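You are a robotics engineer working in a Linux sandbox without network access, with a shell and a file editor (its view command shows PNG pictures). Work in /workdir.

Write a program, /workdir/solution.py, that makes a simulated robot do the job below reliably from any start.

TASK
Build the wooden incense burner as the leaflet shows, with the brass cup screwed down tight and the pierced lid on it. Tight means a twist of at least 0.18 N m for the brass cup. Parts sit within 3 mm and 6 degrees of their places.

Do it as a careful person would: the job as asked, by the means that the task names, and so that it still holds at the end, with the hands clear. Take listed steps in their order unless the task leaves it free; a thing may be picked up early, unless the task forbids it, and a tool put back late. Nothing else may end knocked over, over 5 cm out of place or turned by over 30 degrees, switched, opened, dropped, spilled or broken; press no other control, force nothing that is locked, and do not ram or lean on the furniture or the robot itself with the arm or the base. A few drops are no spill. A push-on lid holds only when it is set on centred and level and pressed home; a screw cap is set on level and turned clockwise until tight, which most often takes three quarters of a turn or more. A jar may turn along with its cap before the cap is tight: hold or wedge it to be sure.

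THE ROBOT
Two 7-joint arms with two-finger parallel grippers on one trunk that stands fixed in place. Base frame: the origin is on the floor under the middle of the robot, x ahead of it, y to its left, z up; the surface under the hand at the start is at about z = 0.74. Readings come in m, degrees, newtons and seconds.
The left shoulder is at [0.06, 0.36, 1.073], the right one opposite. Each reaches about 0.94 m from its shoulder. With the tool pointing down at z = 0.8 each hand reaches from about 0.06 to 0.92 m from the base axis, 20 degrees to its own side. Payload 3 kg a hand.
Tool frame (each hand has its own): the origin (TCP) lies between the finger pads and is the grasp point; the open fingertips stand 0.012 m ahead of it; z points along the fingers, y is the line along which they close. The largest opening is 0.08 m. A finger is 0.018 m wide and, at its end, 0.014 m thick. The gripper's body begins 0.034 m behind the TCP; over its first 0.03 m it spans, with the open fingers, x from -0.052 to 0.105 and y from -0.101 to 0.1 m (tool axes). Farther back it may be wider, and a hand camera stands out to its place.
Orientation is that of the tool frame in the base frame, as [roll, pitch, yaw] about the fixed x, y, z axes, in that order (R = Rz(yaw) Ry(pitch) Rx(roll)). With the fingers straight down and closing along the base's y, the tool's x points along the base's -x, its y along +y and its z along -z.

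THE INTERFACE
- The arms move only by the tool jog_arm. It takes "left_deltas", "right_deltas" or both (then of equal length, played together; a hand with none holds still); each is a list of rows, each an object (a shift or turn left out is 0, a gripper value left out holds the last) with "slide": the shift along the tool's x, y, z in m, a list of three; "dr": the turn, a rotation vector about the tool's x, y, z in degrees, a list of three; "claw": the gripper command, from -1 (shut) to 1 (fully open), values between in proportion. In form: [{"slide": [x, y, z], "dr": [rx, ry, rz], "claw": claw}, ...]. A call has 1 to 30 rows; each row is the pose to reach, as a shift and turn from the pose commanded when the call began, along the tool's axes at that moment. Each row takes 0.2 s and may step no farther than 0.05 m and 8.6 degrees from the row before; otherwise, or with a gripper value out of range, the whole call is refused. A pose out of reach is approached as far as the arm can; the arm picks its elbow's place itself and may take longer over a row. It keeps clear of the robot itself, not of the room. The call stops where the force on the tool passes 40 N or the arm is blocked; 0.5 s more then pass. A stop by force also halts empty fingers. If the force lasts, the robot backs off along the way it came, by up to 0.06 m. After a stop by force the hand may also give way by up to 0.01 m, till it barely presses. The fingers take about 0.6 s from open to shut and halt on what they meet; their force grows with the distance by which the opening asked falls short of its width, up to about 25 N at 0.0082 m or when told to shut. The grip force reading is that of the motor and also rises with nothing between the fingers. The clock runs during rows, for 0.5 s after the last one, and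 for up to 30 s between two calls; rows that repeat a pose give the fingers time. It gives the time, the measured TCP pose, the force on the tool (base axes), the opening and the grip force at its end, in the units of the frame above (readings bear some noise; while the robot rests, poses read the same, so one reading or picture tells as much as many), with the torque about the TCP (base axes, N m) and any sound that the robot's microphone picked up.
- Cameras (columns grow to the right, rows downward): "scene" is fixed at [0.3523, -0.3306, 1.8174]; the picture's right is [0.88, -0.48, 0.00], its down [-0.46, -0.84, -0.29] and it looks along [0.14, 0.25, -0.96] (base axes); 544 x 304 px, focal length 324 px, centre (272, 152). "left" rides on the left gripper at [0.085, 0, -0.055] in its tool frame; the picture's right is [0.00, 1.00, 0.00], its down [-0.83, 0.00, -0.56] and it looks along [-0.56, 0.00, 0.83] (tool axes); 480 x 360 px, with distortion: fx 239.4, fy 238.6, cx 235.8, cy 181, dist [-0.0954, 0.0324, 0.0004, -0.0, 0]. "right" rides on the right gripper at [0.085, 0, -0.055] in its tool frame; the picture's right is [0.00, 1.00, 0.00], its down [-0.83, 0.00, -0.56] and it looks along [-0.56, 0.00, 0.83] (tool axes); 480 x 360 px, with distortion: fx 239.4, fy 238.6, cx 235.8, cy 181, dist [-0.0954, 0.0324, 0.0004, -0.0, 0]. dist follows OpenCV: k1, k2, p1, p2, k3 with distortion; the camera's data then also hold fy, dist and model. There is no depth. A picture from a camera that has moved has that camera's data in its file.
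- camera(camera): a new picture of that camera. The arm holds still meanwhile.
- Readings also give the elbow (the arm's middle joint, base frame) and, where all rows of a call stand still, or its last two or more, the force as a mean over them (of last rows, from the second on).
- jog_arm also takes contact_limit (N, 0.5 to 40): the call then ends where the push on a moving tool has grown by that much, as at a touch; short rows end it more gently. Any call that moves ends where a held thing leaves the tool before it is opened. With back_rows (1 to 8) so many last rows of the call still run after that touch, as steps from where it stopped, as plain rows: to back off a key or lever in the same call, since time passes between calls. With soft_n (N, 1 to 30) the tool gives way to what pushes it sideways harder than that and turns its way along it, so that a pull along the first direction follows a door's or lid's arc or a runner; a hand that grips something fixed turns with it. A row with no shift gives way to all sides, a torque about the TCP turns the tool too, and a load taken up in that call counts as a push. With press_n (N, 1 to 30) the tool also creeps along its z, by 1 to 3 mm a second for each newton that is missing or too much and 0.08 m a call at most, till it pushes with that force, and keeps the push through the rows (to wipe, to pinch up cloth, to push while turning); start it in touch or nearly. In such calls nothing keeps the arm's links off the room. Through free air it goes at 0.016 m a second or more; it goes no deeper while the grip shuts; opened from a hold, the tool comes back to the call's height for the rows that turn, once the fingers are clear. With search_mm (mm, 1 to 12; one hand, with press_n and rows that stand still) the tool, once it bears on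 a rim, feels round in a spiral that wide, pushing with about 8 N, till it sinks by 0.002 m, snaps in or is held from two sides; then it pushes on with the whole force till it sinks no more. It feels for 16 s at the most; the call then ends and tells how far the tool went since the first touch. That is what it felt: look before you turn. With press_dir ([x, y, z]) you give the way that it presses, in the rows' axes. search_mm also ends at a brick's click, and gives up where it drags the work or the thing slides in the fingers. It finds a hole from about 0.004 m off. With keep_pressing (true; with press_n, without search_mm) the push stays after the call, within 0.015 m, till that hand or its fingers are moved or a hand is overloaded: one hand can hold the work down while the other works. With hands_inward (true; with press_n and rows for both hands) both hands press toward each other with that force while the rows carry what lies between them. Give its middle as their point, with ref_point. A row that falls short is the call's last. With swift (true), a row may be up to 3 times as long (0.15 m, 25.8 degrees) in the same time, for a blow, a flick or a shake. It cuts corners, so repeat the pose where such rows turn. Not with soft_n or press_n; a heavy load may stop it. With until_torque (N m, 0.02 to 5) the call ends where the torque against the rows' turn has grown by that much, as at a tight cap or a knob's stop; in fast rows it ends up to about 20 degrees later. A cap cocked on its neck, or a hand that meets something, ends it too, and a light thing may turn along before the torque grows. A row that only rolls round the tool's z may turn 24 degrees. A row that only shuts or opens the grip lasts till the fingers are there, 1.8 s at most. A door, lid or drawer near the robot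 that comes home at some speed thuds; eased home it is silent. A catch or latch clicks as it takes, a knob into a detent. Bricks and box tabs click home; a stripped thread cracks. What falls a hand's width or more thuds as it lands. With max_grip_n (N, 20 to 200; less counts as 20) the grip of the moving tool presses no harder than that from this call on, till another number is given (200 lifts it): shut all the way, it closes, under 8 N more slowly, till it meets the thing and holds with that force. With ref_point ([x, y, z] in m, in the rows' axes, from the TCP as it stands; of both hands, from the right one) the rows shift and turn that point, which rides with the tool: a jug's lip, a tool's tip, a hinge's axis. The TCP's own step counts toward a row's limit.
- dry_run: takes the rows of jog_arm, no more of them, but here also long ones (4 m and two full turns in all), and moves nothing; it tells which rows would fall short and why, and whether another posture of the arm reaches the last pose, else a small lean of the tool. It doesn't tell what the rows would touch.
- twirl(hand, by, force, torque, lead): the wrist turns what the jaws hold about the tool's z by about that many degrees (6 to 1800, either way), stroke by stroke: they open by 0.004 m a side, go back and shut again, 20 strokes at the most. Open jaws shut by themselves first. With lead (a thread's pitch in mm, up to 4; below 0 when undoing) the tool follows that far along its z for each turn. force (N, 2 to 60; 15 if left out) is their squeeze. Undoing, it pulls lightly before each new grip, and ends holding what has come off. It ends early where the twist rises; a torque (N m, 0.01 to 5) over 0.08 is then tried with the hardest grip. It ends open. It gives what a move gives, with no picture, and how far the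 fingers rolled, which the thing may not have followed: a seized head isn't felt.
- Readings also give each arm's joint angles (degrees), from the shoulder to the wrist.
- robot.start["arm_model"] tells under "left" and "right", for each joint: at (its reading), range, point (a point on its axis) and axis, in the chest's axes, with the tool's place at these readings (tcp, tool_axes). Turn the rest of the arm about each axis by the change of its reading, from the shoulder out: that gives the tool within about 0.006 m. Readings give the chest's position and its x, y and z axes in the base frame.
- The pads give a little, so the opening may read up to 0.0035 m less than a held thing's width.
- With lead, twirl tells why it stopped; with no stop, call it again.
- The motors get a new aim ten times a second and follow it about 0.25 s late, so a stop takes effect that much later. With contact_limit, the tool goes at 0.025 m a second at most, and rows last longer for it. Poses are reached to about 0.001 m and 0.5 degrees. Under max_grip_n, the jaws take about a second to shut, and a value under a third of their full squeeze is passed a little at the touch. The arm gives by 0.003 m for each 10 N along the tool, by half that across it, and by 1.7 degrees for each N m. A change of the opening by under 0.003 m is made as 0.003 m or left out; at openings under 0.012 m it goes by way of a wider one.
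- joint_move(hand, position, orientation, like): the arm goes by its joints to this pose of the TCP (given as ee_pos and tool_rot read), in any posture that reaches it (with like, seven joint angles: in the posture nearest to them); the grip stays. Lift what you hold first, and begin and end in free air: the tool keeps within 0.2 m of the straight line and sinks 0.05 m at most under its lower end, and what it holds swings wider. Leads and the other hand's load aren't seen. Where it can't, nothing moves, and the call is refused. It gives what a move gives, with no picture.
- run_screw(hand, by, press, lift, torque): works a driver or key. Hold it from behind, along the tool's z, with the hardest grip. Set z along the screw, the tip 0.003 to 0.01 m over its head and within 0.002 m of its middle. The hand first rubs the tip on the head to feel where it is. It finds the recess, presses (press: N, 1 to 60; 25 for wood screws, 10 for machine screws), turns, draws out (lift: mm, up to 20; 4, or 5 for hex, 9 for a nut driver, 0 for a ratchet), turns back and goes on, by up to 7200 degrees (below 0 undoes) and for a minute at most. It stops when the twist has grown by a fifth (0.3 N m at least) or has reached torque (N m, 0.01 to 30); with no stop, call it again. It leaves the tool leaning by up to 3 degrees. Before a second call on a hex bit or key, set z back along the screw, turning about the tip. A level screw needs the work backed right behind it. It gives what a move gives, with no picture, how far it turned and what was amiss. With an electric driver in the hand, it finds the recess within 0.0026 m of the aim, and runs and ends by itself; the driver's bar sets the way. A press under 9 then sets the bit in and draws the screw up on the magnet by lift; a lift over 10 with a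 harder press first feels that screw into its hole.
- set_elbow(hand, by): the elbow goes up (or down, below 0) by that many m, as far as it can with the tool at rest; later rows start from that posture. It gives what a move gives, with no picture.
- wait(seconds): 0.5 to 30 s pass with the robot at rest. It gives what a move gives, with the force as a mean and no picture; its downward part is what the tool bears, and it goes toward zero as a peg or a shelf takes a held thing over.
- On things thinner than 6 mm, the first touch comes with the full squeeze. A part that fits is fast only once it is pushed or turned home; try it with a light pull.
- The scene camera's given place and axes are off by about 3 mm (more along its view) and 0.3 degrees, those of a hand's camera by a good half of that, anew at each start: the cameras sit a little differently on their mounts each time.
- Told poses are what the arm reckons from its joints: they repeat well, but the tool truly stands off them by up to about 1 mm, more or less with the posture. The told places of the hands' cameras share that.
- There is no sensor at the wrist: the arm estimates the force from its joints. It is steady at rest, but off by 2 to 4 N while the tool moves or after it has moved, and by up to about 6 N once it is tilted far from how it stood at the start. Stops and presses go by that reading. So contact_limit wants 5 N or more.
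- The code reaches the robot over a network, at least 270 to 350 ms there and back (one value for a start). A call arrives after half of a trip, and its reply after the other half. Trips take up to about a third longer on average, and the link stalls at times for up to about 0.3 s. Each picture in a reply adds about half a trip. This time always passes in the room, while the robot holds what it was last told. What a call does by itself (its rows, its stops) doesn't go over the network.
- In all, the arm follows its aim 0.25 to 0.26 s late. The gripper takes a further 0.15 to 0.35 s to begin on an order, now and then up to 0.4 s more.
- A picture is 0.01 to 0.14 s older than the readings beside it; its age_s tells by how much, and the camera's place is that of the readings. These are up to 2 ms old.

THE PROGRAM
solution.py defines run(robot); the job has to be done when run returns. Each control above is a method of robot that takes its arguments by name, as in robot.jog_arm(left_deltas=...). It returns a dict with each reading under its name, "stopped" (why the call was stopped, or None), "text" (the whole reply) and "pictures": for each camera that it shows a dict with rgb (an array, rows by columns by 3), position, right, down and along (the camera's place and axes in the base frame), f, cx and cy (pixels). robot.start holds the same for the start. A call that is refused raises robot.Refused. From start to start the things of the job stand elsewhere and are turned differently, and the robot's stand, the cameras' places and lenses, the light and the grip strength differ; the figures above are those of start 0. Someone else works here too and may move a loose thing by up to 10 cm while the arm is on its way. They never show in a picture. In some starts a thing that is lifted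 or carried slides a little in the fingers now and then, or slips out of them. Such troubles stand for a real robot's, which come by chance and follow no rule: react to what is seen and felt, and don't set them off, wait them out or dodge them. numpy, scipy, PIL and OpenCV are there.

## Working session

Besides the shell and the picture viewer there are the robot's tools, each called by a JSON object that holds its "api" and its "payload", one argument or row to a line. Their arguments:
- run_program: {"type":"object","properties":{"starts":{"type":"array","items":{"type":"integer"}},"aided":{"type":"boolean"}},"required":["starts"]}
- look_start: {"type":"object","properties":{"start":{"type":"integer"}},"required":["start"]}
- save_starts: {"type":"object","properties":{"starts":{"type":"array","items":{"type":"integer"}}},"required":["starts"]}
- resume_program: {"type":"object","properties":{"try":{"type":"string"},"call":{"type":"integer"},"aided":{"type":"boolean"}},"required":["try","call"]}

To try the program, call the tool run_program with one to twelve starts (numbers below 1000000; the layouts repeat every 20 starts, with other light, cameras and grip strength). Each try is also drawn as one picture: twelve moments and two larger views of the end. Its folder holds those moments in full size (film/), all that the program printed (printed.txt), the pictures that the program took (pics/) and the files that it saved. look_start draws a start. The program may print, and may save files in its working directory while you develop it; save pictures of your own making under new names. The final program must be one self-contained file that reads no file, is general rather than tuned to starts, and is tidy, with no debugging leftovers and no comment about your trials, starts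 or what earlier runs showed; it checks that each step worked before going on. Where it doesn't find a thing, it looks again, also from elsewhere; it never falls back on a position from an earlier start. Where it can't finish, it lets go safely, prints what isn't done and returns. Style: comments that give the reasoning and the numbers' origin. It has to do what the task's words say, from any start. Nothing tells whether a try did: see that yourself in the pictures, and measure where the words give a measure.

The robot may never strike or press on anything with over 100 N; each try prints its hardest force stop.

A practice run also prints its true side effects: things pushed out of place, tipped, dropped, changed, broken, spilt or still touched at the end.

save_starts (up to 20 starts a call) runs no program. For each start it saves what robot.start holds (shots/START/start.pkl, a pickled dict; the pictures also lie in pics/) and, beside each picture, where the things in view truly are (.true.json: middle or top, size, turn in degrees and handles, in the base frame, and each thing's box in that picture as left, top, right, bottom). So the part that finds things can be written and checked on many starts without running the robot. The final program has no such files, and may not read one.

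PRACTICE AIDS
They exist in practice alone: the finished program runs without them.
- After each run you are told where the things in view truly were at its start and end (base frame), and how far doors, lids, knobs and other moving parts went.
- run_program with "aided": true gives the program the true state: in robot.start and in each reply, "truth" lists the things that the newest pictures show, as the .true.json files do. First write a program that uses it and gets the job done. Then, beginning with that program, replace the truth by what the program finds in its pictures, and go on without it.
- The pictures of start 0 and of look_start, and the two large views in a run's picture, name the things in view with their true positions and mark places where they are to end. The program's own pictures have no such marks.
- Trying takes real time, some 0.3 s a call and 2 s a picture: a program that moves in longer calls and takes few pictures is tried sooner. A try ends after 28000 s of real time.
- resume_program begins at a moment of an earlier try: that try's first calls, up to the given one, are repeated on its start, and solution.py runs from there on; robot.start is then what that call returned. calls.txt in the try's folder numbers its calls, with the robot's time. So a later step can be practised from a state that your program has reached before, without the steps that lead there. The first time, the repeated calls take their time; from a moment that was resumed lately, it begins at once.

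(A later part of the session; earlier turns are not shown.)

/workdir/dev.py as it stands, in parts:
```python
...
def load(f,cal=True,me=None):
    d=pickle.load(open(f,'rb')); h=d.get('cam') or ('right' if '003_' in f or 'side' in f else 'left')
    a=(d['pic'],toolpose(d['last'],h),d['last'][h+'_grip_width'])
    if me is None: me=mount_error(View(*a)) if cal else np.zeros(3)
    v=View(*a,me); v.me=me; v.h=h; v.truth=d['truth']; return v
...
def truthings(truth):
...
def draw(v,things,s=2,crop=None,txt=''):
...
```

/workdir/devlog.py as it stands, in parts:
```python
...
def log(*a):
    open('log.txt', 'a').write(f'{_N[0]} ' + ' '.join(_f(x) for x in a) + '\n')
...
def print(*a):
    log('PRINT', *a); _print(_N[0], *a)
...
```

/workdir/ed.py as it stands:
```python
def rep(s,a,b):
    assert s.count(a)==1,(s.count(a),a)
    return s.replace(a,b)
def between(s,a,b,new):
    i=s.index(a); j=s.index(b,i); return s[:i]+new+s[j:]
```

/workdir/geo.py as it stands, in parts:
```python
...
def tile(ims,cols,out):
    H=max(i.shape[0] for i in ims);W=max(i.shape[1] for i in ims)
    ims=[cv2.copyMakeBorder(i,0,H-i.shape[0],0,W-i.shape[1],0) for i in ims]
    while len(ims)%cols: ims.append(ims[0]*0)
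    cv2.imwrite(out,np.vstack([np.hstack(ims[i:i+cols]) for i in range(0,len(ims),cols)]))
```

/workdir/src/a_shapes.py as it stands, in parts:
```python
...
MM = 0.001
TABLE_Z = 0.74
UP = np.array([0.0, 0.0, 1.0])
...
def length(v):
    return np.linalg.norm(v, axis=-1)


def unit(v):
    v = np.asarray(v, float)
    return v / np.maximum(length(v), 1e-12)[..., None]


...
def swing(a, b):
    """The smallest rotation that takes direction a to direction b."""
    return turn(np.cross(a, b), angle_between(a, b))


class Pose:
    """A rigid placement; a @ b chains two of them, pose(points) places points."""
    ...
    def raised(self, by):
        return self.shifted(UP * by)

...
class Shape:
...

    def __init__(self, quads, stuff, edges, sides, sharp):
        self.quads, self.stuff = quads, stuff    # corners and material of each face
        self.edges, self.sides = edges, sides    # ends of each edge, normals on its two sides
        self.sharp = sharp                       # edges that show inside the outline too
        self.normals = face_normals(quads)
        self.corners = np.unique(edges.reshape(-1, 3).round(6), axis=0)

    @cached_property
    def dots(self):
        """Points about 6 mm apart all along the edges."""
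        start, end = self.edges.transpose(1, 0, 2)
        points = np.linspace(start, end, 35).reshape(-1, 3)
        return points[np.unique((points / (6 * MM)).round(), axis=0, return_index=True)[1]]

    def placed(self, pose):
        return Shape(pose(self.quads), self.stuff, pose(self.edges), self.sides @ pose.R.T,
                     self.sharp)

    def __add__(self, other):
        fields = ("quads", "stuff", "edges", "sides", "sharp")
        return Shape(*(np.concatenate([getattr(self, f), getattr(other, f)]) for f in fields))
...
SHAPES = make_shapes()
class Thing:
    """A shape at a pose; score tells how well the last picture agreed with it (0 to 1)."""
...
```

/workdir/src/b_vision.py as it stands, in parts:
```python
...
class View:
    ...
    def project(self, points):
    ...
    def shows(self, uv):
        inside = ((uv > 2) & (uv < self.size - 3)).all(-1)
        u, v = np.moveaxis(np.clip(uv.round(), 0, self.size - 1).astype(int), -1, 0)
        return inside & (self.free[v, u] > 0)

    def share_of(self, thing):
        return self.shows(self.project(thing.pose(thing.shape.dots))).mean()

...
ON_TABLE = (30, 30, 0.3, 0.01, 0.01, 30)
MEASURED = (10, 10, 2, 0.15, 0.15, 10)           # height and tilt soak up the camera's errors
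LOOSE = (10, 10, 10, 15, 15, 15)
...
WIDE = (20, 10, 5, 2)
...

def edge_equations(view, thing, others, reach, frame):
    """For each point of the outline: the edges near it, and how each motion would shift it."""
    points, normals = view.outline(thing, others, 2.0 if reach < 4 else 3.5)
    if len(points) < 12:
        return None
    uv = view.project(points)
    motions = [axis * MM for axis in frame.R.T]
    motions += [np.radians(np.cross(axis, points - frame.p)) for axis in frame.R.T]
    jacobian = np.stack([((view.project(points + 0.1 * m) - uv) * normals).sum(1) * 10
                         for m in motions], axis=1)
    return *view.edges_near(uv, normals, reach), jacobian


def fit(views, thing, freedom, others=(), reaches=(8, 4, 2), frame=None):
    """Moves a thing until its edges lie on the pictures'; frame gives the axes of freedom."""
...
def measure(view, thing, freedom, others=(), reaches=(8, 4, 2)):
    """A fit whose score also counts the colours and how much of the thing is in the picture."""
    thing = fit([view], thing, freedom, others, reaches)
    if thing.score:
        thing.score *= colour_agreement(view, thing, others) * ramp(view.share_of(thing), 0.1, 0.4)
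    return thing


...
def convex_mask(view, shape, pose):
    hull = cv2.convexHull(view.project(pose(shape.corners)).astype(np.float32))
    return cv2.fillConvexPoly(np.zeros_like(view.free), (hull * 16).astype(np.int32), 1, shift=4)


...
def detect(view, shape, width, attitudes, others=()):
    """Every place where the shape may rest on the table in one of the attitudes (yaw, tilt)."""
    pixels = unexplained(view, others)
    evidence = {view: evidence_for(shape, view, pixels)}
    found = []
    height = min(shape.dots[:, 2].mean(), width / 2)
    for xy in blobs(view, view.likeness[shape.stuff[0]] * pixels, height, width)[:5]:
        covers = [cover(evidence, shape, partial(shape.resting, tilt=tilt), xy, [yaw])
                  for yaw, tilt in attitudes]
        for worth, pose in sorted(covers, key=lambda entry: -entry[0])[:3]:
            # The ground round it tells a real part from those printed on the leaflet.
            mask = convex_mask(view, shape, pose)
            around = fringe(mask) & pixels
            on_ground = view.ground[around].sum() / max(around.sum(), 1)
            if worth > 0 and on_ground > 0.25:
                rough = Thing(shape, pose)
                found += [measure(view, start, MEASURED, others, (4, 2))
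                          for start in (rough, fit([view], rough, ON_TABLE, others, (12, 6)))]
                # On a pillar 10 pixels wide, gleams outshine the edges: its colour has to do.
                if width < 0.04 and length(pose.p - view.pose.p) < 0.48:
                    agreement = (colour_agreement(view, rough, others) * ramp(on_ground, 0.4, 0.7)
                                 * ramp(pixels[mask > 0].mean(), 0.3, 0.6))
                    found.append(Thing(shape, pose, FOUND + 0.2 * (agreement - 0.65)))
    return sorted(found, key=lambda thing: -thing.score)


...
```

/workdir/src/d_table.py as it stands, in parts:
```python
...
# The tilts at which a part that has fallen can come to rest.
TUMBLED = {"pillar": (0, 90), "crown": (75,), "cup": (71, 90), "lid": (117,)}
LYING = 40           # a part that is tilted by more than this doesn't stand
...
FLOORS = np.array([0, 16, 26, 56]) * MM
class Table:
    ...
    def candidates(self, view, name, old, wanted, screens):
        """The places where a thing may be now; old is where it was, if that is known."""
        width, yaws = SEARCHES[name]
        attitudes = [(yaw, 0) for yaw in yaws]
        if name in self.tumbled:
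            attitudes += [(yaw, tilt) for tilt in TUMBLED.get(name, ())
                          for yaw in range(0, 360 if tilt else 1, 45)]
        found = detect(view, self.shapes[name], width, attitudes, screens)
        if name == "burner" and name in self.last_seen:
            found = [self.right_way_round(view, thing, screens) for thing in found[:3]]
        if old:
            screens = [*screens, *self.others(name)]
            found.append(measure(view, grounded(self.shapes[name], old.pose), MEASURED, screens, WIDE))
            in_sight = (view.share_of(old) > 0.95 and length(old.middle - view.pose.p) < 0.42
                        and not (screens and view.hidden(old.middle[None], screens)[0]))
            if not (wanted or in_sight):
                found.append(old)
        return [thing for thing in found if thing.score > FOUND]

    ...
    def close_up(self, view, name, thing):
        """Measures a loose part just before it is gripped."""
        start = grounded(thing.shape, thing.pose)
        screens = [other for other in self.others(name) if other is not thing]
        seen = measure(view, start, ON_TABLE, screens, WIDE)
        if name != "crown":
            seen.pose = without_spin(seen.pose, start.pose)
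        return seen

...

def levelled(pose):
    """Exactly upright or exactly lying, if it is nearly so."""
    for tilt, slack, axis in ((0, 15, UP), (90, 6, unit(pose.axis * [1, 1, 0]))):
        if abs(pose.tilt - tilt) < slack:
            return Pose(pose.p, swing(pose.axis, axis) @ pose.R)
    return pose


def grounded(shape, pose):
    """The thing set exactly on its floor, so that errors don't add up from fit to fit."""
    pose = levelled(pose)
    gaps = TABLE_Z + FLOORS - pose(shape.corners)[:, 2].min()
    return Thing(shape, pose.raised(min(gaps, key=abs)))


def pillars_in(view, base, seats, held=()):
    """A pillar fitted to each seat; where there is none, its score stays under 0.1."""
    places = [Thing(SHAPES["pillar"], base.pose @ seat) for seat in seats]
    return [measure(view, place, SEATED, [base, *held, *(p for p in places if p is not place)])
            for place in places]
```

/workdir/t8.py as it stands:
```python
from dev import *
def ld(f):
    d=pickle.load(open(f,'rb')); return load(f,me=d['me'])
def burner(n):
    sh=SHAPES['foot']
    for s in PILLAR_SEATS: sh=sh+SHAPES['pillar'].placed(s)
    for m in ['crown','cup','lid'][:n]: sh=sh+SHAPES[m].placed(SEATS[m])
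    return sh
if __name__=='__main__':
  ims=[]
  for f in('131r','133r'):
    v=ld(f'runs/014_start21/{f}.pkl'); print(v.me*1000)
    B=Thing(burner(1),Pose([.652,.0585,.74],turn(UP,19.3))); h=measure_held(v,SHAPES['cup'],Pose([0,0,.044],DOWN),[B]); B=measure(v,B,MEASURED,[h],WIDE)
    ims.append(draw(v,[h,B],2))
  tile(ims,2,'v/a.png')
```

```bash
cd /workdir && cp -r src src_ctx5 && cat dev.py t23.py devlog.py xs.py ed.py; ls runs | tail -12; ls runs/042_start112 | tr '\n' ' '
```

```text
import glob,pickle,json,os,time,sys
exec(''.join(open(f).read() for f in sorted(glob.glob('/workdir/src/*.py'))))
from geo import tile
log=lambda *a:None
def toolpose(l,h): return Pose(l[h+'_ee_pos'],Rotation.from_euler('xyz',l[h+'_tool_rot'],degrees=True).as_matrix())
def load(f,cal=True,me=None):
    d=pickle.load(open(f,'rb')); h=d.get('cam') or ('right' if '003_' in f or 'side' in f else 'left')
    a=(d['pic'],toolpose(d['last'],h),d['last'][h+'_grip_width'])
    if me is None: me=mount_error(View(*a)) if cal else np.zeros(3)
    v=View(*a,me); v.me=me; v.h=h; v.truth=d['truth']; return v
def loadstart(s,h,cal=True):
    d=pickle.load(open(f'shots/{s}/start.pkl','rb'))
    if h=='scene': v=View(d['pictures'][h])
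    else:
        a=(d['pictures'][h],toolpose(d,h),d[h+'_grip_width'])
        me=mount_error(View(*a)) if cal else np.zeros(3)
        v=View(*a,me); v.me=me
    v.truth=json.load(open(f'shots/{s}/pics/000_{h}.true.json'))['things']; return v
def truthings(truth):
    o=[]
    for t in truth:
        n=t['name'].split()[-1]
        if n in SHAPES and t['tilt']<5:
            th=Thing(SHAPES['bare rack' if n=='rack' else n],Pose(np.array(t['centre'])-UP*t['size'][2]/2,turn(UP,t['yaw']))); th.name=n
            if abs(th.pose.height)<0.0012: th.pose=th.pose.at_height(0)
            o.append(th)
    return o
def draw(v,things,s=2,crop=None,txt=''):
    im=(255*(v.rgb[:,:,::-1]/255)**0.7).astype(np.uint8); im=cv2.resize(im,None,fx=s,fy=s,interpolation=cv2.INTER_CUBIC)
    for i,t in enumerate(things):
        p,n=v.outline(t,[o for o in things if o is not t],2.0)
        for u in v.project(p): cv2.circle(im,tuple(int(x) for x in ((u+.5)*s-.5).round()),0 if s<3 else 1,[(255,255,0),(255,0,255),(0,255,255)][i%3],-1)
    cs,_=cv2.findContours(cv2.resize(1-v.free,None,fx=s,fy=s),0,1); cv2.drawContours(im,cs,-1,(0,0,255),1)
    if crop:
        c=(v.project(things[0].middle)*s).astype(int); c=np.clip(c,crop,np.array(im.shape[1::-1])-crop); im=im[c[1]-crop:c[1]+crop,c[0]-crop:c[0]+crop]
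    im=np.ascontiguousarray(im[::-1,::-1] if v.tool is not None else im); cv2.putText(im,txt,(4,14),0,0.45,(255,255,255))
    return im
np.set_printoptions(precision=2,suppress=True,linewidth=160)
from t10 import *
d=sys.argv[1]; ims=[]
for n in sys.argv[2:]:
    v=ld(glob.glob(f'runs/{d}/{int(n):03d}?.pkl')[0]); ims.append(draw(v,[],1,txt=n))
tile(ims,3,'v/a.png')


# DEV ONLY
import pickle as _pk
_N = [0, 0]; _T = [None]
def _f(x):
    if isinstance(x, Thing): return _f(x.pose) + f's{x.score:.2f}'
    if isinstance(x, Pose): return '(%.1f %.1f %.1f y%.1f t%.1f)' % (*(x.p / MM), x.yaw, min(x.tilt, 180 - x.tilt) if x.tilt > 150 else x.tilt)
    return str(x)
def log(*a):
    open('log.txt', 'a').write(f'{_N[0]} ' + ' '.join(_f(x) for x in a) + '\n')
class _Spy:
    def __init__(s, r): s._r = r; s.start = r.start; s.Refused = r.Refused; s.truth = None
    def __getattr__(s, n):
        def f(**k):
            _N[0] += 1
            o = getattr(s._r, n)(**k); s.truth = _T[0] = o.get('truth')
            ex = [l[:150] for l in o['text'].split('\n') if l.startswith(('heard', 'stopped')) and 'changed by as much' not in l or 'fall short' in l]
            if n == 'joint_move': log('UNWIND', o[k['hand'] + '_joint angles'])
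            if ex: log('  >>', n, *ex)
            return o
        return f
_view_of = Hand.view_of
def _vo(s, pic):
    v = _view_of(s, pic)
    _pk.dump({'pic': pic, 'cam': s.name, 'truth': s.robot.truth, 'me': np.median(s.mount_errors, axis=0), 'last': {k: x for k, x in s.reply.items() if k != 'pictures'}}, open(f'{_N[0]:03d}{s.name[0]}.pkl', 'wb'))
    return v
Hand.view_of = _vo
_update = Table.update
def _up(s, view, wanted=None, held=()):
    old = dict(s.things); _update(s, view, wanted, held)
    log('table', wanted, *[f'{n}{_f(t)}' if t is not old.get(n) else n for n, t in s.things.items()], 'racked', [round(float(p.score), 2) for p in s.racked])
    odd = [(t['name'].split()[-1], t['centre'], t['yaw'], t['tilt']) for t in _T[0] or [] if t['name'].split()[-1] in s.tumbled and t['name'].split()[-1] in s.sought and t['centre'][2] not in (.791, .821)]
    if odd: log('truth', *odd)
Table.update = _up
_run = run
_print = print
def print(*a):
    log('PRINT', *a); _print(_N[0], *a)
def run(robot):
    _run(_Spy(robot))

def show(tag, r, h='left', near=None):
    if 'time_s' in r: print(tag, r['time_s'], r[h+'_ee_pos'], r[h+'_tool_rot'], 'F', r[h+'_wrist_force'], r[h+'_moment'], 'w', r[h+'_grip_width'], r[h+'_grip_force'], [l[:90] for l in r['text'].split('\n') if l.startswith(('heard','stopped'))])
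    for t in r.get('truth') or []:
        if near is not None and np.linalg.norm(np.subtract(t['centre'][:2], near)) < 0.1: print('    ', tag, t['name'], t['centre'], t['yaw'], t['tilt'])
def bare_hand(robot, name='left'):
    h = Hand.__new__(Hand); h.robot, h.name, h.reply, h.side = robot, name, robot.start, 1 if name=='left' else -1
    h.shoulder = np.array([.06,.36*h.side,1.073]); h.aim, h.samples = h.pose, 1
    return h
def rep(s,a,b):
    assert s.count(a)==1,(s.count(a),a)
    return s.replace(a,b)
def between(s,a,b,new):
    i=s.index(a); j=s.index(b,i); return s[:i]+new+s[j:]
038_start128
038_start130
038_start132
039_start117
040_start117
041_start117
042_start104
042_start105
042_start110
042_start112
042_start117
042_start118
000l.pkl 000r.pkl 003r.pkl 007l.pkl 010l.pkl 018l.pkl 021l.pkl 023l.pkl 025l.pkl 027l.pkl 029l.pkl 032l.pkl 035l.pkl 042l.pkl 044l.pkl 046l.pkl 048l.pkl 051l.pkl 055l.pkl 058l.pkl 065l.pkl 067l.pkl 069l.pkl 072l.pkl 076l.pkl 079l.pkl 086l.pkl 088l.pkl 090l.pkl 092l.pkl 095l.pkl 099l.pkl 102l.pkl 110l.pkl 113l.pkl 115l.pkl 117l.pkl 119l.pkl 124l.pkl 127l.pkl 130l.pkl 132l.pkl 134l.pkl 139l.pkl 150l.pkl 153l.pkl 156l.pkl 158l.pkl 160l.pkl 162l.pkl 167l.pkl 174l.pkl 176l.pkl 178l.pkl 180l.pkl 182l.pkl 185l.pkl 188l.pkl 193r.pkl 196r.pkl 206r.pkl 209r.pkl 211r.pkl 215l.pkl 218r.pkl 220r.pkl 222r.pkl 224r.pkl 226r.pkl 229l.pkl 231l.pkl 233l.pkl 235l.pkl 237l.pkl 239l.pkl 242l.pkl 244l.pkl 247r.pkl 249r.pkl 251r.pkl 253r.pkl 255r.pkl 258l.pkl 260l.pkl 262l.pkl 264l.pkl 266l.pkl 269l.pkl 271l.pkl 274r.pkl 276r.pkl 278r.pkl 280r.pkl 282r.pkl 285l.pkl 287l.pkl 289l.pkl 291l.pkl 293l.pkl 296l.pkl 298l.pkl 301r.pkl 303r.pkl 305r.pkl 307r.pkl 309r.pkl 312l.pkl 314l.pkl 316l.pkl 318l.pkl 320l.pkl 323l.pkl 325l.pkl 328r.pkl 330r.pkl 332r.pkl 334r.pkl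 336r.pkl 339l.pkl 341l.pkl 343l.pkl 345l.pkl 347l.pkl 350l.pkl 352l.pkl 355r.pkl 357r.pkl 359r.pkl 361r.pkl 363r.pkl 366l.pkl 368l.pkl 370l.pkl 372l.pkl 374l.pkl 377l.pkl 379l.pkl 382r.pkl 384r.pkl 386r.pkl 388r.pkl 390r.pkl 393l.pkl 395l.pkl 397l.pkl 399l.pkl 401l.pkl 404l.pkl 406l.pkl 409r.pkl 411r.pkl 413r.pkl 415r.pkl 417r.pkl 420l.pkl 422l.pkl 424l.pkl 426l.pkl 428l.pkl 431l.pkl 433l.pkl 436r.pkl 438r.pkl 440r.pkl 442r.pkl 444r.pkl 447l.pkl 449l.pkl 451l.pkl calls.txt film film.png log.txt pics printed.txt solution.py 
```

```bash
cd /workdir && cat lp.py; for s in 112 118 104 117; do echo == $s; grep -n "INJECT\|Setback" runs/042_start$s/log.txt | head -8 | cut -c1-160; done
```

```text
import sys,re
d,a,b=sys.argv[1],int(sys.argv[2]),int(sys.argv[3]); pat=sys.argv[4] if len(sys.argv)>4 else 'pinned|choose|no choice|grip|down|PRINT|UNWIND|INJECT'
tr=''
for l in open(f'runs/{d}/log.txt'):
    n=int(l.split()[0]); l=l.rstrip()
    if ' truth ' in l: tr=' '.join('%d,%d,%d/%d'%(*[x*1000 for x in t[1]],t[3]) for t in eval('['+l.split('truth')[1].replace(') (','),(')+']'))
    if a<=n<=b and re.search(pat,l):
        if 'pinned' in l:
            m=re.match(r'(\d+) pinned \(\S+ \S+ \S+ (y\S+ t\S+)\) (\[.*\])',l); l=f'{m[1]} pin {" ".join(m[3].split())} {m[2]} T {tr}'; tr=''
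        if ' down ' in l: l=l.split(' [')[0]+(' touch' if 'stopped' in l else '')
        print(re.sub(r'(\d{3})\.\d',r'\1',l.replace(' pillar',''))[:140])
== 112
7:14 PRINT Setback: the part slipped out of the fingers.
13:27 PRINT Setback: the pillar isn't where it seemed to be.
77:106 PRINT Setback: the part slipped out of the fingers.
90:124 PRINT Setback: the pillar isn't where it was.
105:146 PRINT Setback: the part slipped out of the fingers.
141:202 INJECT 5 (571.3 9.5 933.4 y68.2 t21.6)
142:202 PRINT Setback: the part slipped out of the fingers.
155:233 PRINT Setback: the crown is nowhere to be seen.
== 118
43:60 PRINT Setback: the part slipped out of the fingers.
106:136 INJECT 2 (441.1 64.3 931.5 y-88.8 t21.4)
107:136 PRINT Setback: the part slipped out of the fingers.
126:164 PRINT Setback: the crown isn't where it was.
133:174 PRINT Setback: the crown isn't where it was.
139:180 PRINT Setback: the crown isn't where it was.
161:207 PRINT Setback: the crown is nowhere to be seen.
184:234 PRINT Setback: the crown is nowhere to be seen.
== 104
77:108 INJECT 3 (588.5 0.7 934.5 y-252.6 t21.6)
78:108 PRINT Setback: the part slipped out of the fingers.
112:157 INJECT 6 (637.6 -67.6 979.6 y35.1 t0.3)
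113:157 PRINT Setback: the part slipped out of the fingers.
129:177 PRINT Setback: the cup isn't where it seemed to be.
145:195 PRINT Setback: the cup isn't where it seemed to be.
157:209 PRINT Setback: the cup isn't where it seemed to be.
169:223 PRINT Setback: the cup isn't where it seemed to be.
== 117
80:110 INJECT 6 (403.3 -16.3 935.2 y59.7 t21.7)
81:110 PRINT Setback: the part slipped out of the fingers.
115:159 INJECT 4 (475.4 16.8 980.1 y67.8 t0.2)
116:159 PRINT Setback: the part slipped out of the fingers.
142:188 PRINT Setback: the cup isn't where it seemed to be.
164:212 PRINT Setback: the cup is nowhere to be seen.
177:227 PRINT Setback: the cup isn't where it was.
199:252 PRINT Setback: the cup is nowhere to be seen.
```

```bash
cd /workdir && export OMP_NUM_THREADS=1 OPENBLAS_NUM_THREADS=1 && cat > /tmp/e.py <<'EOF'
from ed import *
p='src/b_vision.py'; s=open(p).read()
s=rep(s,'''                rough = Thing(shape, pose)
                found += [measure(view, start, MEASURED, others, (4, 2))
                          for start in (rough, fit([view], rough, ON_TABLE, others, (12, 6)))]
''','''                rough = Thing(shape, pose)
                fitted = fit([view], rough, freedom_of(rough), others, (12, 6))
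                found += [measure(view, start, MEASURED, others, (4, 2))
                          for start in (rough, fitted)]
''')
s=rep(s,'''def edge_equations(''','''def freedom_of(thing):
    """A fallen crown may lean on something at any angle; it is large enough to show which."""
    return LOOSE if thing.shape is SHAPES["crown"] and thing.pose.tilt > 1 else ON_TABLE


def edge_equations(''')
open(p,'w').write(s)
p='src/d_table.py'; s=open(p).read()
s=rep(s,'''"crown": (75,), "cup": (71, 90),''','''"crown": (20, 75), "cup": (71, 90, 180),''')
s=rep(s,'''360 if tilt else 1''','''360 if tilt % 180 else 1''')
s=rep(s,'''seen = measure(view, start, ON_TABLE, screens, WIDE)''','''seen = measure(view, start, freedom_of(start), screens, WIDE)''')
s=between(s,'def levelled(pose):','def pillars_in','''def grounded(shape, pose):
    """The thing set exactly on its floor, and exactly upright or lying if it is nearly so.

    That keeps errors from adding up from fit to fit.
    """
    upright = 3 if shape is SHAPES["crown"] else 15
    for axis, slack in ((UP, upright), (unit(pose.axis * [1, 1, 0]), 6), (-UP, 6)):
        if axis @ pose.axis > np.cos(np.radians(slack)):
            pose = Pose(pose.p, swing(pose.axis, axis) @ pose.R)
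    gaps = TABLE_Z + FLOORS - pose(shape.corners)[:, 2].min()
    return Thing(shape, pose.raised(min(gaps, key=abs)))


''')
open(p,'w').write(s)
EOF
python /tmp/e.py 2>&1 | tail -3; PYTHONPATH=. python /tmp/e.py 2>&1 | tail -3; grep -n levelled src/*.py; cat t10.py | head -30; for s in 112 118; do python - <<EOF
import pickle,glob
for f in sorted(glob.glob('runs/042_start$s/*.pkl')):
    d=pickle.load(open(f,'rb'))
    t=[(t['centre'],t['yaw'],t['tilt']) for t in d['truth'] or [] if 'crown' in t['name']]
    if t and t[0][2]>3 and int(f[-8:-5])<245: print(f[-8:-4],t[0] if int(f[-8:-5])%5==0 else '',end=' ')
print()
EOF
done
```

```text
    assert s.count(a)==1,(s.count(a),a)
           ^^^^^^^^^^^^^
AssertionError: (0, '                rough = Thing(shape, pose)\n                found += [measure(view, start, MEASURED, others, (4, 2))\n                          for start in (rough, fit([view], rough, ON_TABLE, others, (12, 6)))]\n')
from t8 import *
import re
def P(s):
    m=re.match(r'\((\S+) (\S+) (\S+) y(\S+) t',s); x,y,z,yaw=map(float,m.groups()); return Pose(np.array([x,y,z])*MM,turn(UP,yaw))
def closes():
  for d in sorted(glob.glob('runs/01[78]_start*')):
    rack=None
    for l in open(d+'/log.txt'):
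        m=re.search(r'table rack.* rack(\([^)]*\))',l)
        if m: rack=P(m.group(1))
        m=re.match(r'(\d+) close pillar (\([^)]*\))',l)
        if m: yield glob.glob(f'{d}/{int(m.group(1)):03d}?.pkl')[0],rack,P(m.group(2))
if __name__=='__main__':
  R=[];ims=[]
  for f,rack,pil in closes():
    v=ld(f)
    r=measure(v,grounded(SHAPES['rack'],rack),MEASURED,[],(8,4,2))
    seat=min((r.pose@s for s in RACK_SEATS),key=lambda p:length(p.p-pil.p))
    old=min((rack@s for s in RACK_SEATS),key=lambda p:length(p.p-pil.p))
    blk=Thing(SHAPES['bare rack'],r.pose)
    a=fit(v,Thing(SHAPES['pillar'],seat),(5,5,.01,.01,.01,.01),[blk],(8,4,2,2))
    b=fit(v,Thing(SHAPES['pillar'],Pose(seat.p).at_height(.016)),(5,5,.01,.01,.01,.01),[blk],(8,4,2,2))
    c=fit(v,Thing(SHAPES['pillar'],seat),(5,5,5,.01,.01,.01),[blk],(8,4,2,2))
    T=lambda p:(p@v.tool.R)/MM
    R.append([r.score,r.pose.height/MM,*T(a.pose.p-seat.p)[:2],*T(b.pose.p-seat.p)[:2],*T(c.pose.p-seat.p),*T(b.pose.p-old.p)[:2],*T(pil.p-b.pose.p)[:2],a.score])
    if len(R)%8==1: ims.append(draw(v,[a],5,200,f[9:]))
  R=np.array(R);print('score rz | tied xy | table xy | free xyz | table-hover xy | logged-table | s');print(R.mean(0));print(R.std(0));print(R.min(0));print(R.max(0))
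  tile(ims[:6],3,'v/a.png')
206r  209r  211r  215l ([0.513, -0.082, 0.791], 120.0, 46) 218r  220r ([0.513, -0.082, 0.791], 120.0, 46) 222r  224r  226r  229l  231l  233l  235l ([0.513, -0.082, 0.791], 120.0, 46) 237l  239l  242l  244l  
140l ([0.481, -0.005, 0.776], 135.0, 9) 143l  145l ([0.481, -0.005, 0.776], 135.0, 9) 148l  150l ([0.481, -0.005, 0.776], 135.0, 9) 153r  155r ([0.481, -0.005, 0.776], 135.0, 9) 157r  161l  164l  167l  171l  174l  177l  180l ([0.481, -0.005, 0.776], 135.0, 9) 183l  186l  189l  191l  194r  196r  198r  200r ([0.481, -0.005, 0.776], 135.0, 9) 202r  205l ([0.481, -0.005, 0.776], 135.0, 9) 207l  209l  211l  213l  216l  218l  221r  223r  225r ([0.481, -0.005, 0.776], 135.0, 9) 227r  229r  232l  234l  236l  238l  240l ([0.481, -0.005, 0.776], 135.0, 9) 243l  
```

```bash
cd /workdir && export OMP_NUM_THREADS=1 OPENBLAS_NUM_THREADS=1 && grep -n "def ld" -A6 t8.py; grep -c freedom_of src/*.py; cat > t27.py <<'EOF'
from t10 import *
from multiprocessing import Pool
def one(f):
    v=ld(f); tr=[t for t in v.truth or [] if 'crown' in t['name']]
    if not tr: return
    t=tr[0]; c=np.array(t['centre'])
    if not v.shows(v.project(c[None]))[0]: return
    out=f'{f[14:]} d{length(c-v.pose.p):.2f} T{t["tilt"]}'
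    for tilts in eval(sys.argv[1]):
        att=[(y,0) for y in (0,30,60)]+[(y,k) for k in tilts for y in range(0,360,45)]
        t0=time.time(); r=detect(v,SHAPES['crown'],.11,att); dt=time.time()-t0
        near=[x for x in r if length(x.middle-c)<.05]; far=[x for x in r if length(x.middle-c)>=.05]
        out+=' | '+(f's{near[0].score:.2f} t{near[0].pose.tilt:4.1f} e{length(near[0].middle-c)/MM:4.1f}' if near else 'none')+f' x{far[0].score if far else 0:.2f} {dt:.1f}s'
    return out
fs=[f for s,a,b in ((112,205,245),(118,139,200)) for f in sorted(glob.glob(f'runs/042_start{s}/*.pkl')) if a<=int(f[-8:-5])<=b]
for o in Pool(4).map(one,fs):
    if o: print(o)
EOF
nproc; python t27.py "[(20,75),(15,45,75)]"
```

```text
2:def ld(f):
3-    d=pickle.load(open(f,'rb')); return load(f,me=d['me'])
4-def burner(n):
5-    sh=SHAPES['foot']
6-    for s in PILLAR_SEATS: sh=sh+SHAPES['pillar'].placed(s)
7-    for m in ['crown','cup','lid'][:n]: sh=sh+SHAPES[m].placed(SEATS[m])
8-    return sh
src/a_shapes.py:0
src/b_vision.py:2
src/c_hands.py:0
src/d_table.py:1
src/e_build.py:0
1
112/215l.pkl d0.35 T46 | s0.13 t70.6 e14.7 x0.14 1.5s | s0.13 t70.6 e14.7 x0.14 1.9s
112/218r.pkl d0.34 T46 | s0.34 t12.2 e11.7 x0.30 1.6s | s0.28 t22.2 e 4.8 x0.22 2.1s
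112/220r.pkl d0.40 T46 | s0.51 t10.5 e 7.7 x0.34 2.2s | s0.59 t60.0 e 5.6 x0.42 2.6s
112/222r.pkl d0.43 T46 | s0.24 t60.6 e18.9 x0.06 1.1s | s0.56 t45.5 e 2.3 x0.05 1.6s
112/226r.pkl d0.35 T46 | s0.16 t10.2 e23.1 x0.18 1.7s | s0.12 t70.0 e11.7 x0.73 2.0s
112/229l.pkl d0.43 T46 | s0.12 t14.7 e25.6 x0.10 1.1s | s0.12 t 8.8 e22.0 x0.19 1.4s
112/237l.pkl d0.36 T46 | s0.10 t24.5 e 6.3 x0.50 1.7s | s0.09 t25.8 e 6.2 x0.16 2.2s
112/239l.pkl d0.36 T46 | s0.10 t21.9 e21.8 x0.50 1.5s | s0.10 t44.9 e25.0 x0.14 2.2s
112/242l.pkl d0.43 T46 | s0.11 t13.2 e24.7 x0.09 0.9s | s0.10 t13.8 e23.1 x0.19 1.4s
112/244l.pkl d0.35 T46 | s0.17 t70.8 e11.8 x0.20 1.5s | s0.17 t70.8 e11.8 x0.20 2.2s
118/140l.pkl d0.28 T9 | none x0.18 1.0s | none x0.17 1.2s
118/143l.pkl d0.35 T9 | s0.06 t84.3 e45.5 x0.12 1.8s | s0.12 t21.0 e44.8 x0.12 2.7s
118/145l.pkl d0.35 T9 | s0.06 t85.8 e40.6 x0.11 2.2s | s0.11 t23.6 e47.8 x0.16 2.5s
118/148l.pkl d0.39 T9 | s0.17 t62.9 e19.2 x0.04 0.7s | s0.17 t62.9 e19.2 x0.04 1.6s
118/150l.pkl d0.35 T9 | s0.21 t57.6 e 6.3 x0.00 1.0s | s0.18 t40.2 e21.9 x0.00 1.7s
118/153r.pkl d0.36 T9 | s0.77 t 7.3 e 1.8 x0.07 1.9s | s0.10 t45.9 e20.4 x0.07 2.5s
118/155r.pkl d0.42 T9 | none x0.08 1.7s | none x0.12 2.8s
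118/157r.pkl d0.48 T9 | s0.75 t 8.6 e 3.1 x0.00 1.1s | s0.34 t35.3 e18.1 x0.00 1.3s
118/161l.pkl d0.23 T9 | s0.06 t66.4 e 7.1 x0.00 0.5s | s0.05 t45.0 e14.1 x0.00 0.6s
118/164l.pkl d0.14 T9 | s0.12 t 0.1 e 3.2 x0.09 1.5s | s0.07 t15.0 e 7.7 x0.06 1.6s
118/167l.pkl d0.26 T9 | s0.13 t72.6 e 6.5 x0.00 0.9s | s0.06 t45.0 e16.2 x0.00 1.1s
118/171l.pkl d0.23 T9 | s0.17 t69.7 e15.2 x0.05 1.4s | s0.10 t84.0 e29.9 x0.04 2.0s
118/174l.pkl d0.15 T9 | s0.13 t17.0 e13.6 x0.00 0.6s | s0.06 t14.7 e14.1 x0.00 0.4s
118/177l.pkl d0.26 T9 | s0.19 t71.8 e15.4 x0.06 1.6s | s0.10 t50.1 e11.4 x0.05 1.6s
118/180l.pkl d0.23 T9 | s0.07 t 9.1 e36.0 x0.00 0.8s | s0.11 t 2.0 e40.2 x0.00 0.6s
118/183l.pkl d0.25 T9 | s0.06 t16.3 e35.5 x0.00 0.7s | s0.08 t 9.0 e31.1 x0.00 0.8s
118/186l.pkl d0.35 T9 | s0.06 t85.3 e41.7 x0.14 1.8s | s0.06 t85.3 e41.7 x0.09 2.0s
118/189l.pkl d0.39 T9 | s0.07 t74.0 e38.5 x0.00 0.9s | s0.07 t74.0 e38.5 x0.03 1.2s
118/191l.pkl d0.35 T9 | s0.22 t58.2 e 8.3 x0.00 0.7s | s0.22 t58.2 e 8.3 x0.00 0.9s
118/194r.pkl d0.35 T9 | s0.79 t 7.5 e 1.5 x0.06 1.6s | s0.12 t55.0 e18.0 x0.07 1.5s
118/196r.pkl d0.42 T9 | s0.11 t22.1 e27.1 x0.09 1.4s | s0.10 t15.5 e27.0 x0.09 1.7s
118/198r.pkl d0.48 T9 | s0.74 t 8.7 e 2.4 x0.00 0.7s | s0.34 t34.2 e16.0 x0.00 0.9s
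```

```bash
cd /workdir && python - <<'EOF'
import glob,re,collections
C=collections.Counter(); N=collections.Counter(); seen=set()
for d in sorted(glob.glob('runs/0[1-4]*_start*')):
    try: L=open(d+'/log.txt').read().split('\n')
    except: continue
    part=None; ev=[]; inj=None
    for l in L:
        m=re.match(r'(\d+) grip (\w+)',l)
        if m: part=m[2]; N[part]+=1
        if 'INJECT' in l: inj=l.split()[0]
        if 'slipped out' in l and l.split()[0]!=inj: ev.append(part); C[part]+=1
    if ev: print(d[5:],*ev)
print(C,N)
EOF
```

```text
018_start42 pillar
018_start44 pillar
028_start60 lid
028_start68 pillar
028_start70 crown
028_start74 crown
035_start103 pillar
035_start107 pillar
037_start112 pillar
038_start116 crown
038_start117 lid
038_start128 lid
039_start117 lid
042_start112 pillar pillar pillar
042_start118 pillar
Counter({'pillar': 10, 'lid': 4, 'crown': 3}) Counter({'pillar': 408, 'crown': 60, 'lid': 60, 'cup': 59})
```

```bash
cd /workdir && export OMP_NUM_THREADS=1 OPENBLAS_NUM_THREADS=1 && python t23.py 042_start112 215 218 220 226 237 239 && cp v/a.png v/b.png && python t23.py 042_start118 143 150 153 161 167 196
```

```text
(no output)
```

View /workdir/v/b.png

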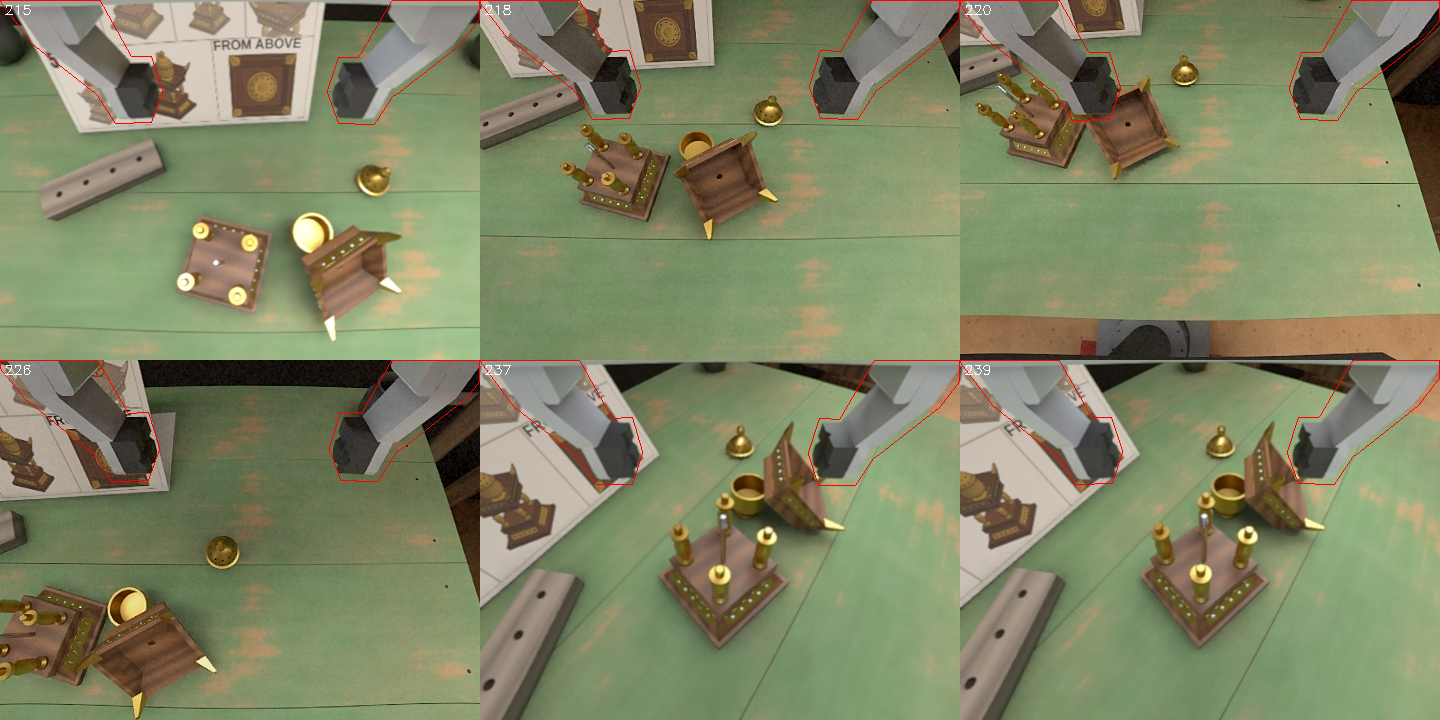

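```bash
cd /workdir && export OMP_NUM_THREADS=1 OPENBLAS_NUM_THREADS=1 && cat > t27.py <<'EOF'
from t10 import *
def one(f):
    v=ld(f); tr=[t for t in v.truth or [] if 'crown' in t['name']]
    if not tr: return
    t=tr[0]; c=np.array(t['centre'])
    if not v.shows(v.project(c[None]))[0]: return
    oth=[x for x in truthings(v.truth) if x.name not in('crown','rack')]
    out=f'{f[14:21]} d{length(c-v.pose.p):.2f} T{t["tilt"]}'
    for tilts in eval(sys.argv[1]):
        att=[(y,0) for y in (0,30,60)]+[(y,k) for k in tilts for y in range(0,360,45)]
        t0=time.time(); r=detect(v,SHAPES['crown'],.11,att,oth); dt=time.time()-t0
        near=[x for x in r if length(x.middle-c)<.05]; far=[x for x in r if length(x.middle-c)>=.05]
        out+=' | '+(f's{near[0].score:.2f} t{near[0].pose.tilt:2.0f} e{length(near[0].middle-c)/MM:2.0f}' if near else 'none')+f' x{far[0].score if far else 0:.2f} {dt:.0f}s'
    return out
fs=[f for s,a,b in ((112,205,238),(118,139,185)) for f in sorted(glob.glob(f'runs/042_start{s}/*.pkl')) if a<=int(f[-8:-5])<=b]
for o in map(one,fs):
    if o: print(o)
EOF
python t27.py "[(20,75),(15,35,55,75)]"
```

```text
112/215 d0.35 T46 | s0.21 t67 e13 x0.00 1s | s0.21 t67 e13 x0.00 1s
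112/218 d0.34 T46 | s0.54 t52 e 3 x0.00 0s | s0.35 t18 e 9 x0.00 1s
112/220 d0.40 T46 | s0.53 t10 e 7 x0.34 1s | s0.33 t86 e12 x0.34 2s
112/222 d0.43 T46 | s0.57 t57 e 7 x0.06 1s | s0.74 t48 e 3 x0.05 1s
112/226 d0.35 T46 | s0.21 t66 e11 x0.18 1s | s0.21 t66 e11 x0.60 1s
112/229 d0.43 T46 | s0.17 t26 e16 x0.00 0s | s0.29 t52 e15 x0.00 1s
112/237 d0.36 T46 | s0.12 t 0 e26 x0.50 1s | s0.13 t 9 e17 x0.33 1s
118/140 d0.28 T9 | s0.26 t71 e22 x0.16 0s | s0.39 t21 e10 x0.15 1s
118/143 d0.35 T9 | s0.74 t 9 e 1 x0.07 1s | s0.23 t29 e28 x0.12 1s
118/145 d0.35 T9 | s0.76 t 9 e 1 x0.08 1s | s0.23 t43 e31 x0.08 1s
118/148 d0.39 T9 | s0.25 t68 e32 x0.00 0s | s0.25 t68 e32 x0.00 1s
118/150 d0.35 T9 | s0.69 t 8 e 1 x0.00 1s | s0.28 t61 e 8 x0.00 1s
118/153 d0.36 T9 | s0.28 t66 e 3 x0.00 1s | s0.28 t66 e 3 x0.00 1s
118/155 d0.42 T9 | s0.81 t 8 e 2 x0.07 1s | s0.27 t62 e15 x0.11 1s
118/157 d0.48 T9 | s0.78 t 8 e 4 x0.00 1s | s0.24 t55 e33 x0.00 1s
118/161 d0.23 T9 | s0.43 t 0 e 7 x0.00 0s | s0.17 t28 e12 x0.00 0s
118/164 d0.14 T9 | s0.31 t 0 e 4 x0.00 0s | s0.31 t 0 e 4 x0.00 0s
118/167 d0.26 T9 | s0.23 t71 e 9 x0.00 0s | s0.22 t30 e11 x0.00 1s
118/171 d0.23 T9 | s0.24 t70 e16 x0.00 0s | s0.32 t27 e17 x0.00 0s
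118/174 d0.15 T9 | s0.31 t 0 e 4 x0.00 0s | s0.31 t 0 e 4 x0.00 0s
118/177 d0.26 T9 | s0.28 t72 e15 x0.00 0s | s0.31 t25 e11 x0.33 1s
118/180 d0.23 T9 | s0.47 t 0 e 5 x0.00 0s | s0.47 t 0 e 5 x0.00 1s
118/183 d0.25 T9 | s0.50 t 0 e 4 x0.00 1s | s0.50 t 0 e 4 x0.00 1s
```

```bash
cd /workdir && export OMP_NUM_THREADS=1 OPENBLAS_NUM_THREADS=1 && cat > /tmp/e.py <<'EOF'
from ed import *
p='src/a_shapes.py'; s=open(p).read()
s=rep(s,'''    def placed(self, pose):''','''    @cached_property
    def body(self):
        """The corners of what is made of the main material: no horns, no pillars, no rod."""
        return np.unique(self.quads[self.stuff == self.stuff[0]].reshape(-1, 3).round(6), axis=0)

    def placed(self, pose):''')
open(p,'w').write(s)
p='src/b_vision.py'; s=open(p).read()
s=rep(s,'''view.project(pose(shape.corners)).astype(np.float32))
    return cv2.fill''','''view.project(pose(shape.body)).astype(np.float32))
    return cv2.fill''')
open(p,'w').write(s)
EOF
python /tmp/e.py; python t27.py "[(20,75),(15,35,55,75)]"
```

```text
112/215 d0.35 T46 | s0.28 t30 e11 x0.00 1s | s0.66 t46 e 1 x0.00 1s
112/218 d0.34 T46 | s0.31 t 0 e22 x0.00 0s | s0.75 t46 e 1 x0.00 1s
112/220 d0.40 T46 | s0.75 t38 e 3 x0.33 1s | s0.86 t45 e 1 x0.33 2s
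112/222 d0.43 T46 | s0.67 t39 e 5 x0.07 1s | s0.76 t45 e 2 x0.04 1s
112/226 d0.35 T46 | s0.49 t34 e 6 x0.20 1s | s0.75 t46 e 1 x0.72 1s
112/229 d0.43 T46 | s0.50 t42 e17 x0.00 0s | s0.64 t46 e 2 x0.00 1s
112/237 d0.36 T46 | s0.24 t28 e 8 x0.36 1s | s0.72 t46 e 1 x0.36 1s
118/140 d0.28 T9 | s0.55 t 0 e 5 x0.16 1s | s0.55 t 0 e 5 x0.18 1s
118/143 d0.35 T9 | s0.74 t 9 e 1 x0.11 1s | s0.74 t 9 e 1 x0.11 1s
118/145 d0.35 T9 | s0.75 t 9 e 1 x0.11 1s | s0.75 t 9 e 1 x0.11 1s
118/148 d0.39 T9 | s0.82 t 9 e 1 x0.00 0s | s0.81 t 9 e 1 x0.00 1s
118/150 d0.35 T9 | s0.67 t 0 e 3 x0.00 1s | s0.67 t 0 e 3 x0.00 1s
118/153 d0.36 T9 | s0.62 t 0 e 2 x0.18 1s | s0.62 t 0 e 2 x0.18 1s
118/155 d0.42 T9 | s0.81 t 9 e 2 x0.06 1s | s0.81 t 8 e 2 x0.05 1s
118/157 d0.48 T9 | s0.63 t 0 e 6 x0.00 1s | s0.63 t 0 e 6 x0.00 1s
118/161 d0.23 T9 | s0.51 t 0 e 6 x0.00 0s | s0.51 t 0 e 6 x0.00 0s
118/164 d0.14 T9 | s0.37 t12 e 6 x0.00 0s | s0.83 t 9 e 1 x0.00 0s
118/167 d0.26 T9 | s0.55 t 0 e 5 x0.00 0s | s0.55 t 0 e 5 x0.00 1s
118/171 d0.23 T9 | s0.52 t 0 e 3 x0.00 0s | s0.52 t 0 e 3 x0.00 0s
118/174 d0.15 T9 | s0.31 t 0 e 4 x0.00 0s | s0.85 t 9 e 1 x0.00 0s
118/177 d0.26 T9 | s0.55 t 0 e 4 x0.00 0s | s0.55 t 0 e 4 x0.33 1s
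118/180 d0.23 T9 | s0.47 t 0 e 5 x0.00 0s | s0.47 t 0 e 5 x0.00 1s
118/183 d0.25 T9 | s0.50 t 0 e 4 x0.00 1s | s0.50 t 0 e 4 x0.00 1s
```

```bash
cd /workdir && export OMP_NUM_THREADS=1 OPENBLAS_NUM_THREADS=1 && cat > /tmp/t.py <<'EOF'
from t10 import *
v=ld('runs/042_start112/226r.pkl'); oth=[x for x in truthings(v.truth) if x.name not in('crown','rack')]
att=[(y,0) for y in (0,30,60)]+[(y,k) for k in (15,35,55,75) for y in range(0,360,45)]
r=detect(v,SHAPES['crown'],.11,att,oth)
for x in r[:8]: print(x.middle,x.pose.tilt,x.score,x.pose(x.shape.corners)[:,2].min(),v.share_of(x))
far=[x for x in r if length(x.middle-r[0].middle)>.05]
tile([draw(v,[far[0],r[0]],2)],1,'v/a.png')
EOF
python /tmp/t.py; sed -n '/def share_of/,/def hidden/p' src/b_vision.py
```

```text
[ 0.51 -0.08  0.79] 45.534397880110475 0.7548049657788564 0.7391337587168161 0.9936170212765958
[ 0.51 -0.08  0.79] 45.534397880110475 0.7548049657788564 0.7391337587168161 0.9936170212765958
[ 0.51 -0.08  0.79] 45.95233228229702 0.7486025498045699 0.7395916463152378 0.9936170212765958
[ 0.71 -0.58  0.79] 45.65436989643255 0.7169431097392172 0.7334270745844113 0.5638297872340425
[ 0.71 -0.58  0.79] 45.65436989643255 0.7169431097392172 0.7334270745844113 0.5638297872340425
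[ 0.71 -0.58  0.79] 45.65436989643255 0.7169431097392172 0.7334270745844113 0.5638297872340425
[ 0.71 -0.58  0.79] 35.00280168023952 0.4241282074778332 0.7401567238560253 0.4723404255319149
[ 0.71 -0.58  0.79] 35.00280168023952 0.4241282074778332 0.7401567238560253 0.4723404255319149
    def share_of(self, thing):
        return self.shows(self.project(thing.pose(thing.shape.dots))).mean()

    def front_faces(self, things):
        """Corners (from the camera), normals, materials and owners of the faces turned to it."""
        found = []
        for index, thing in enumerate(things):
            quads = thing.pose(thing.shape.quads) - self.pose.p
            normals = thing.shape.normals @ thing.pose.R.T
            keep = ((quads[:, 0] * normals).sum(1) < 0) & ((quads @ self.pose.axis).min(1) > 0.01)
            found.append((quads[keep], normals[keep], thing.shape.stuff[keep],
                          np.full(keep.sum(), index)))
        return [np.concatenate(column) for column in zip(*found)]

    def hidden(self, points, things):
```

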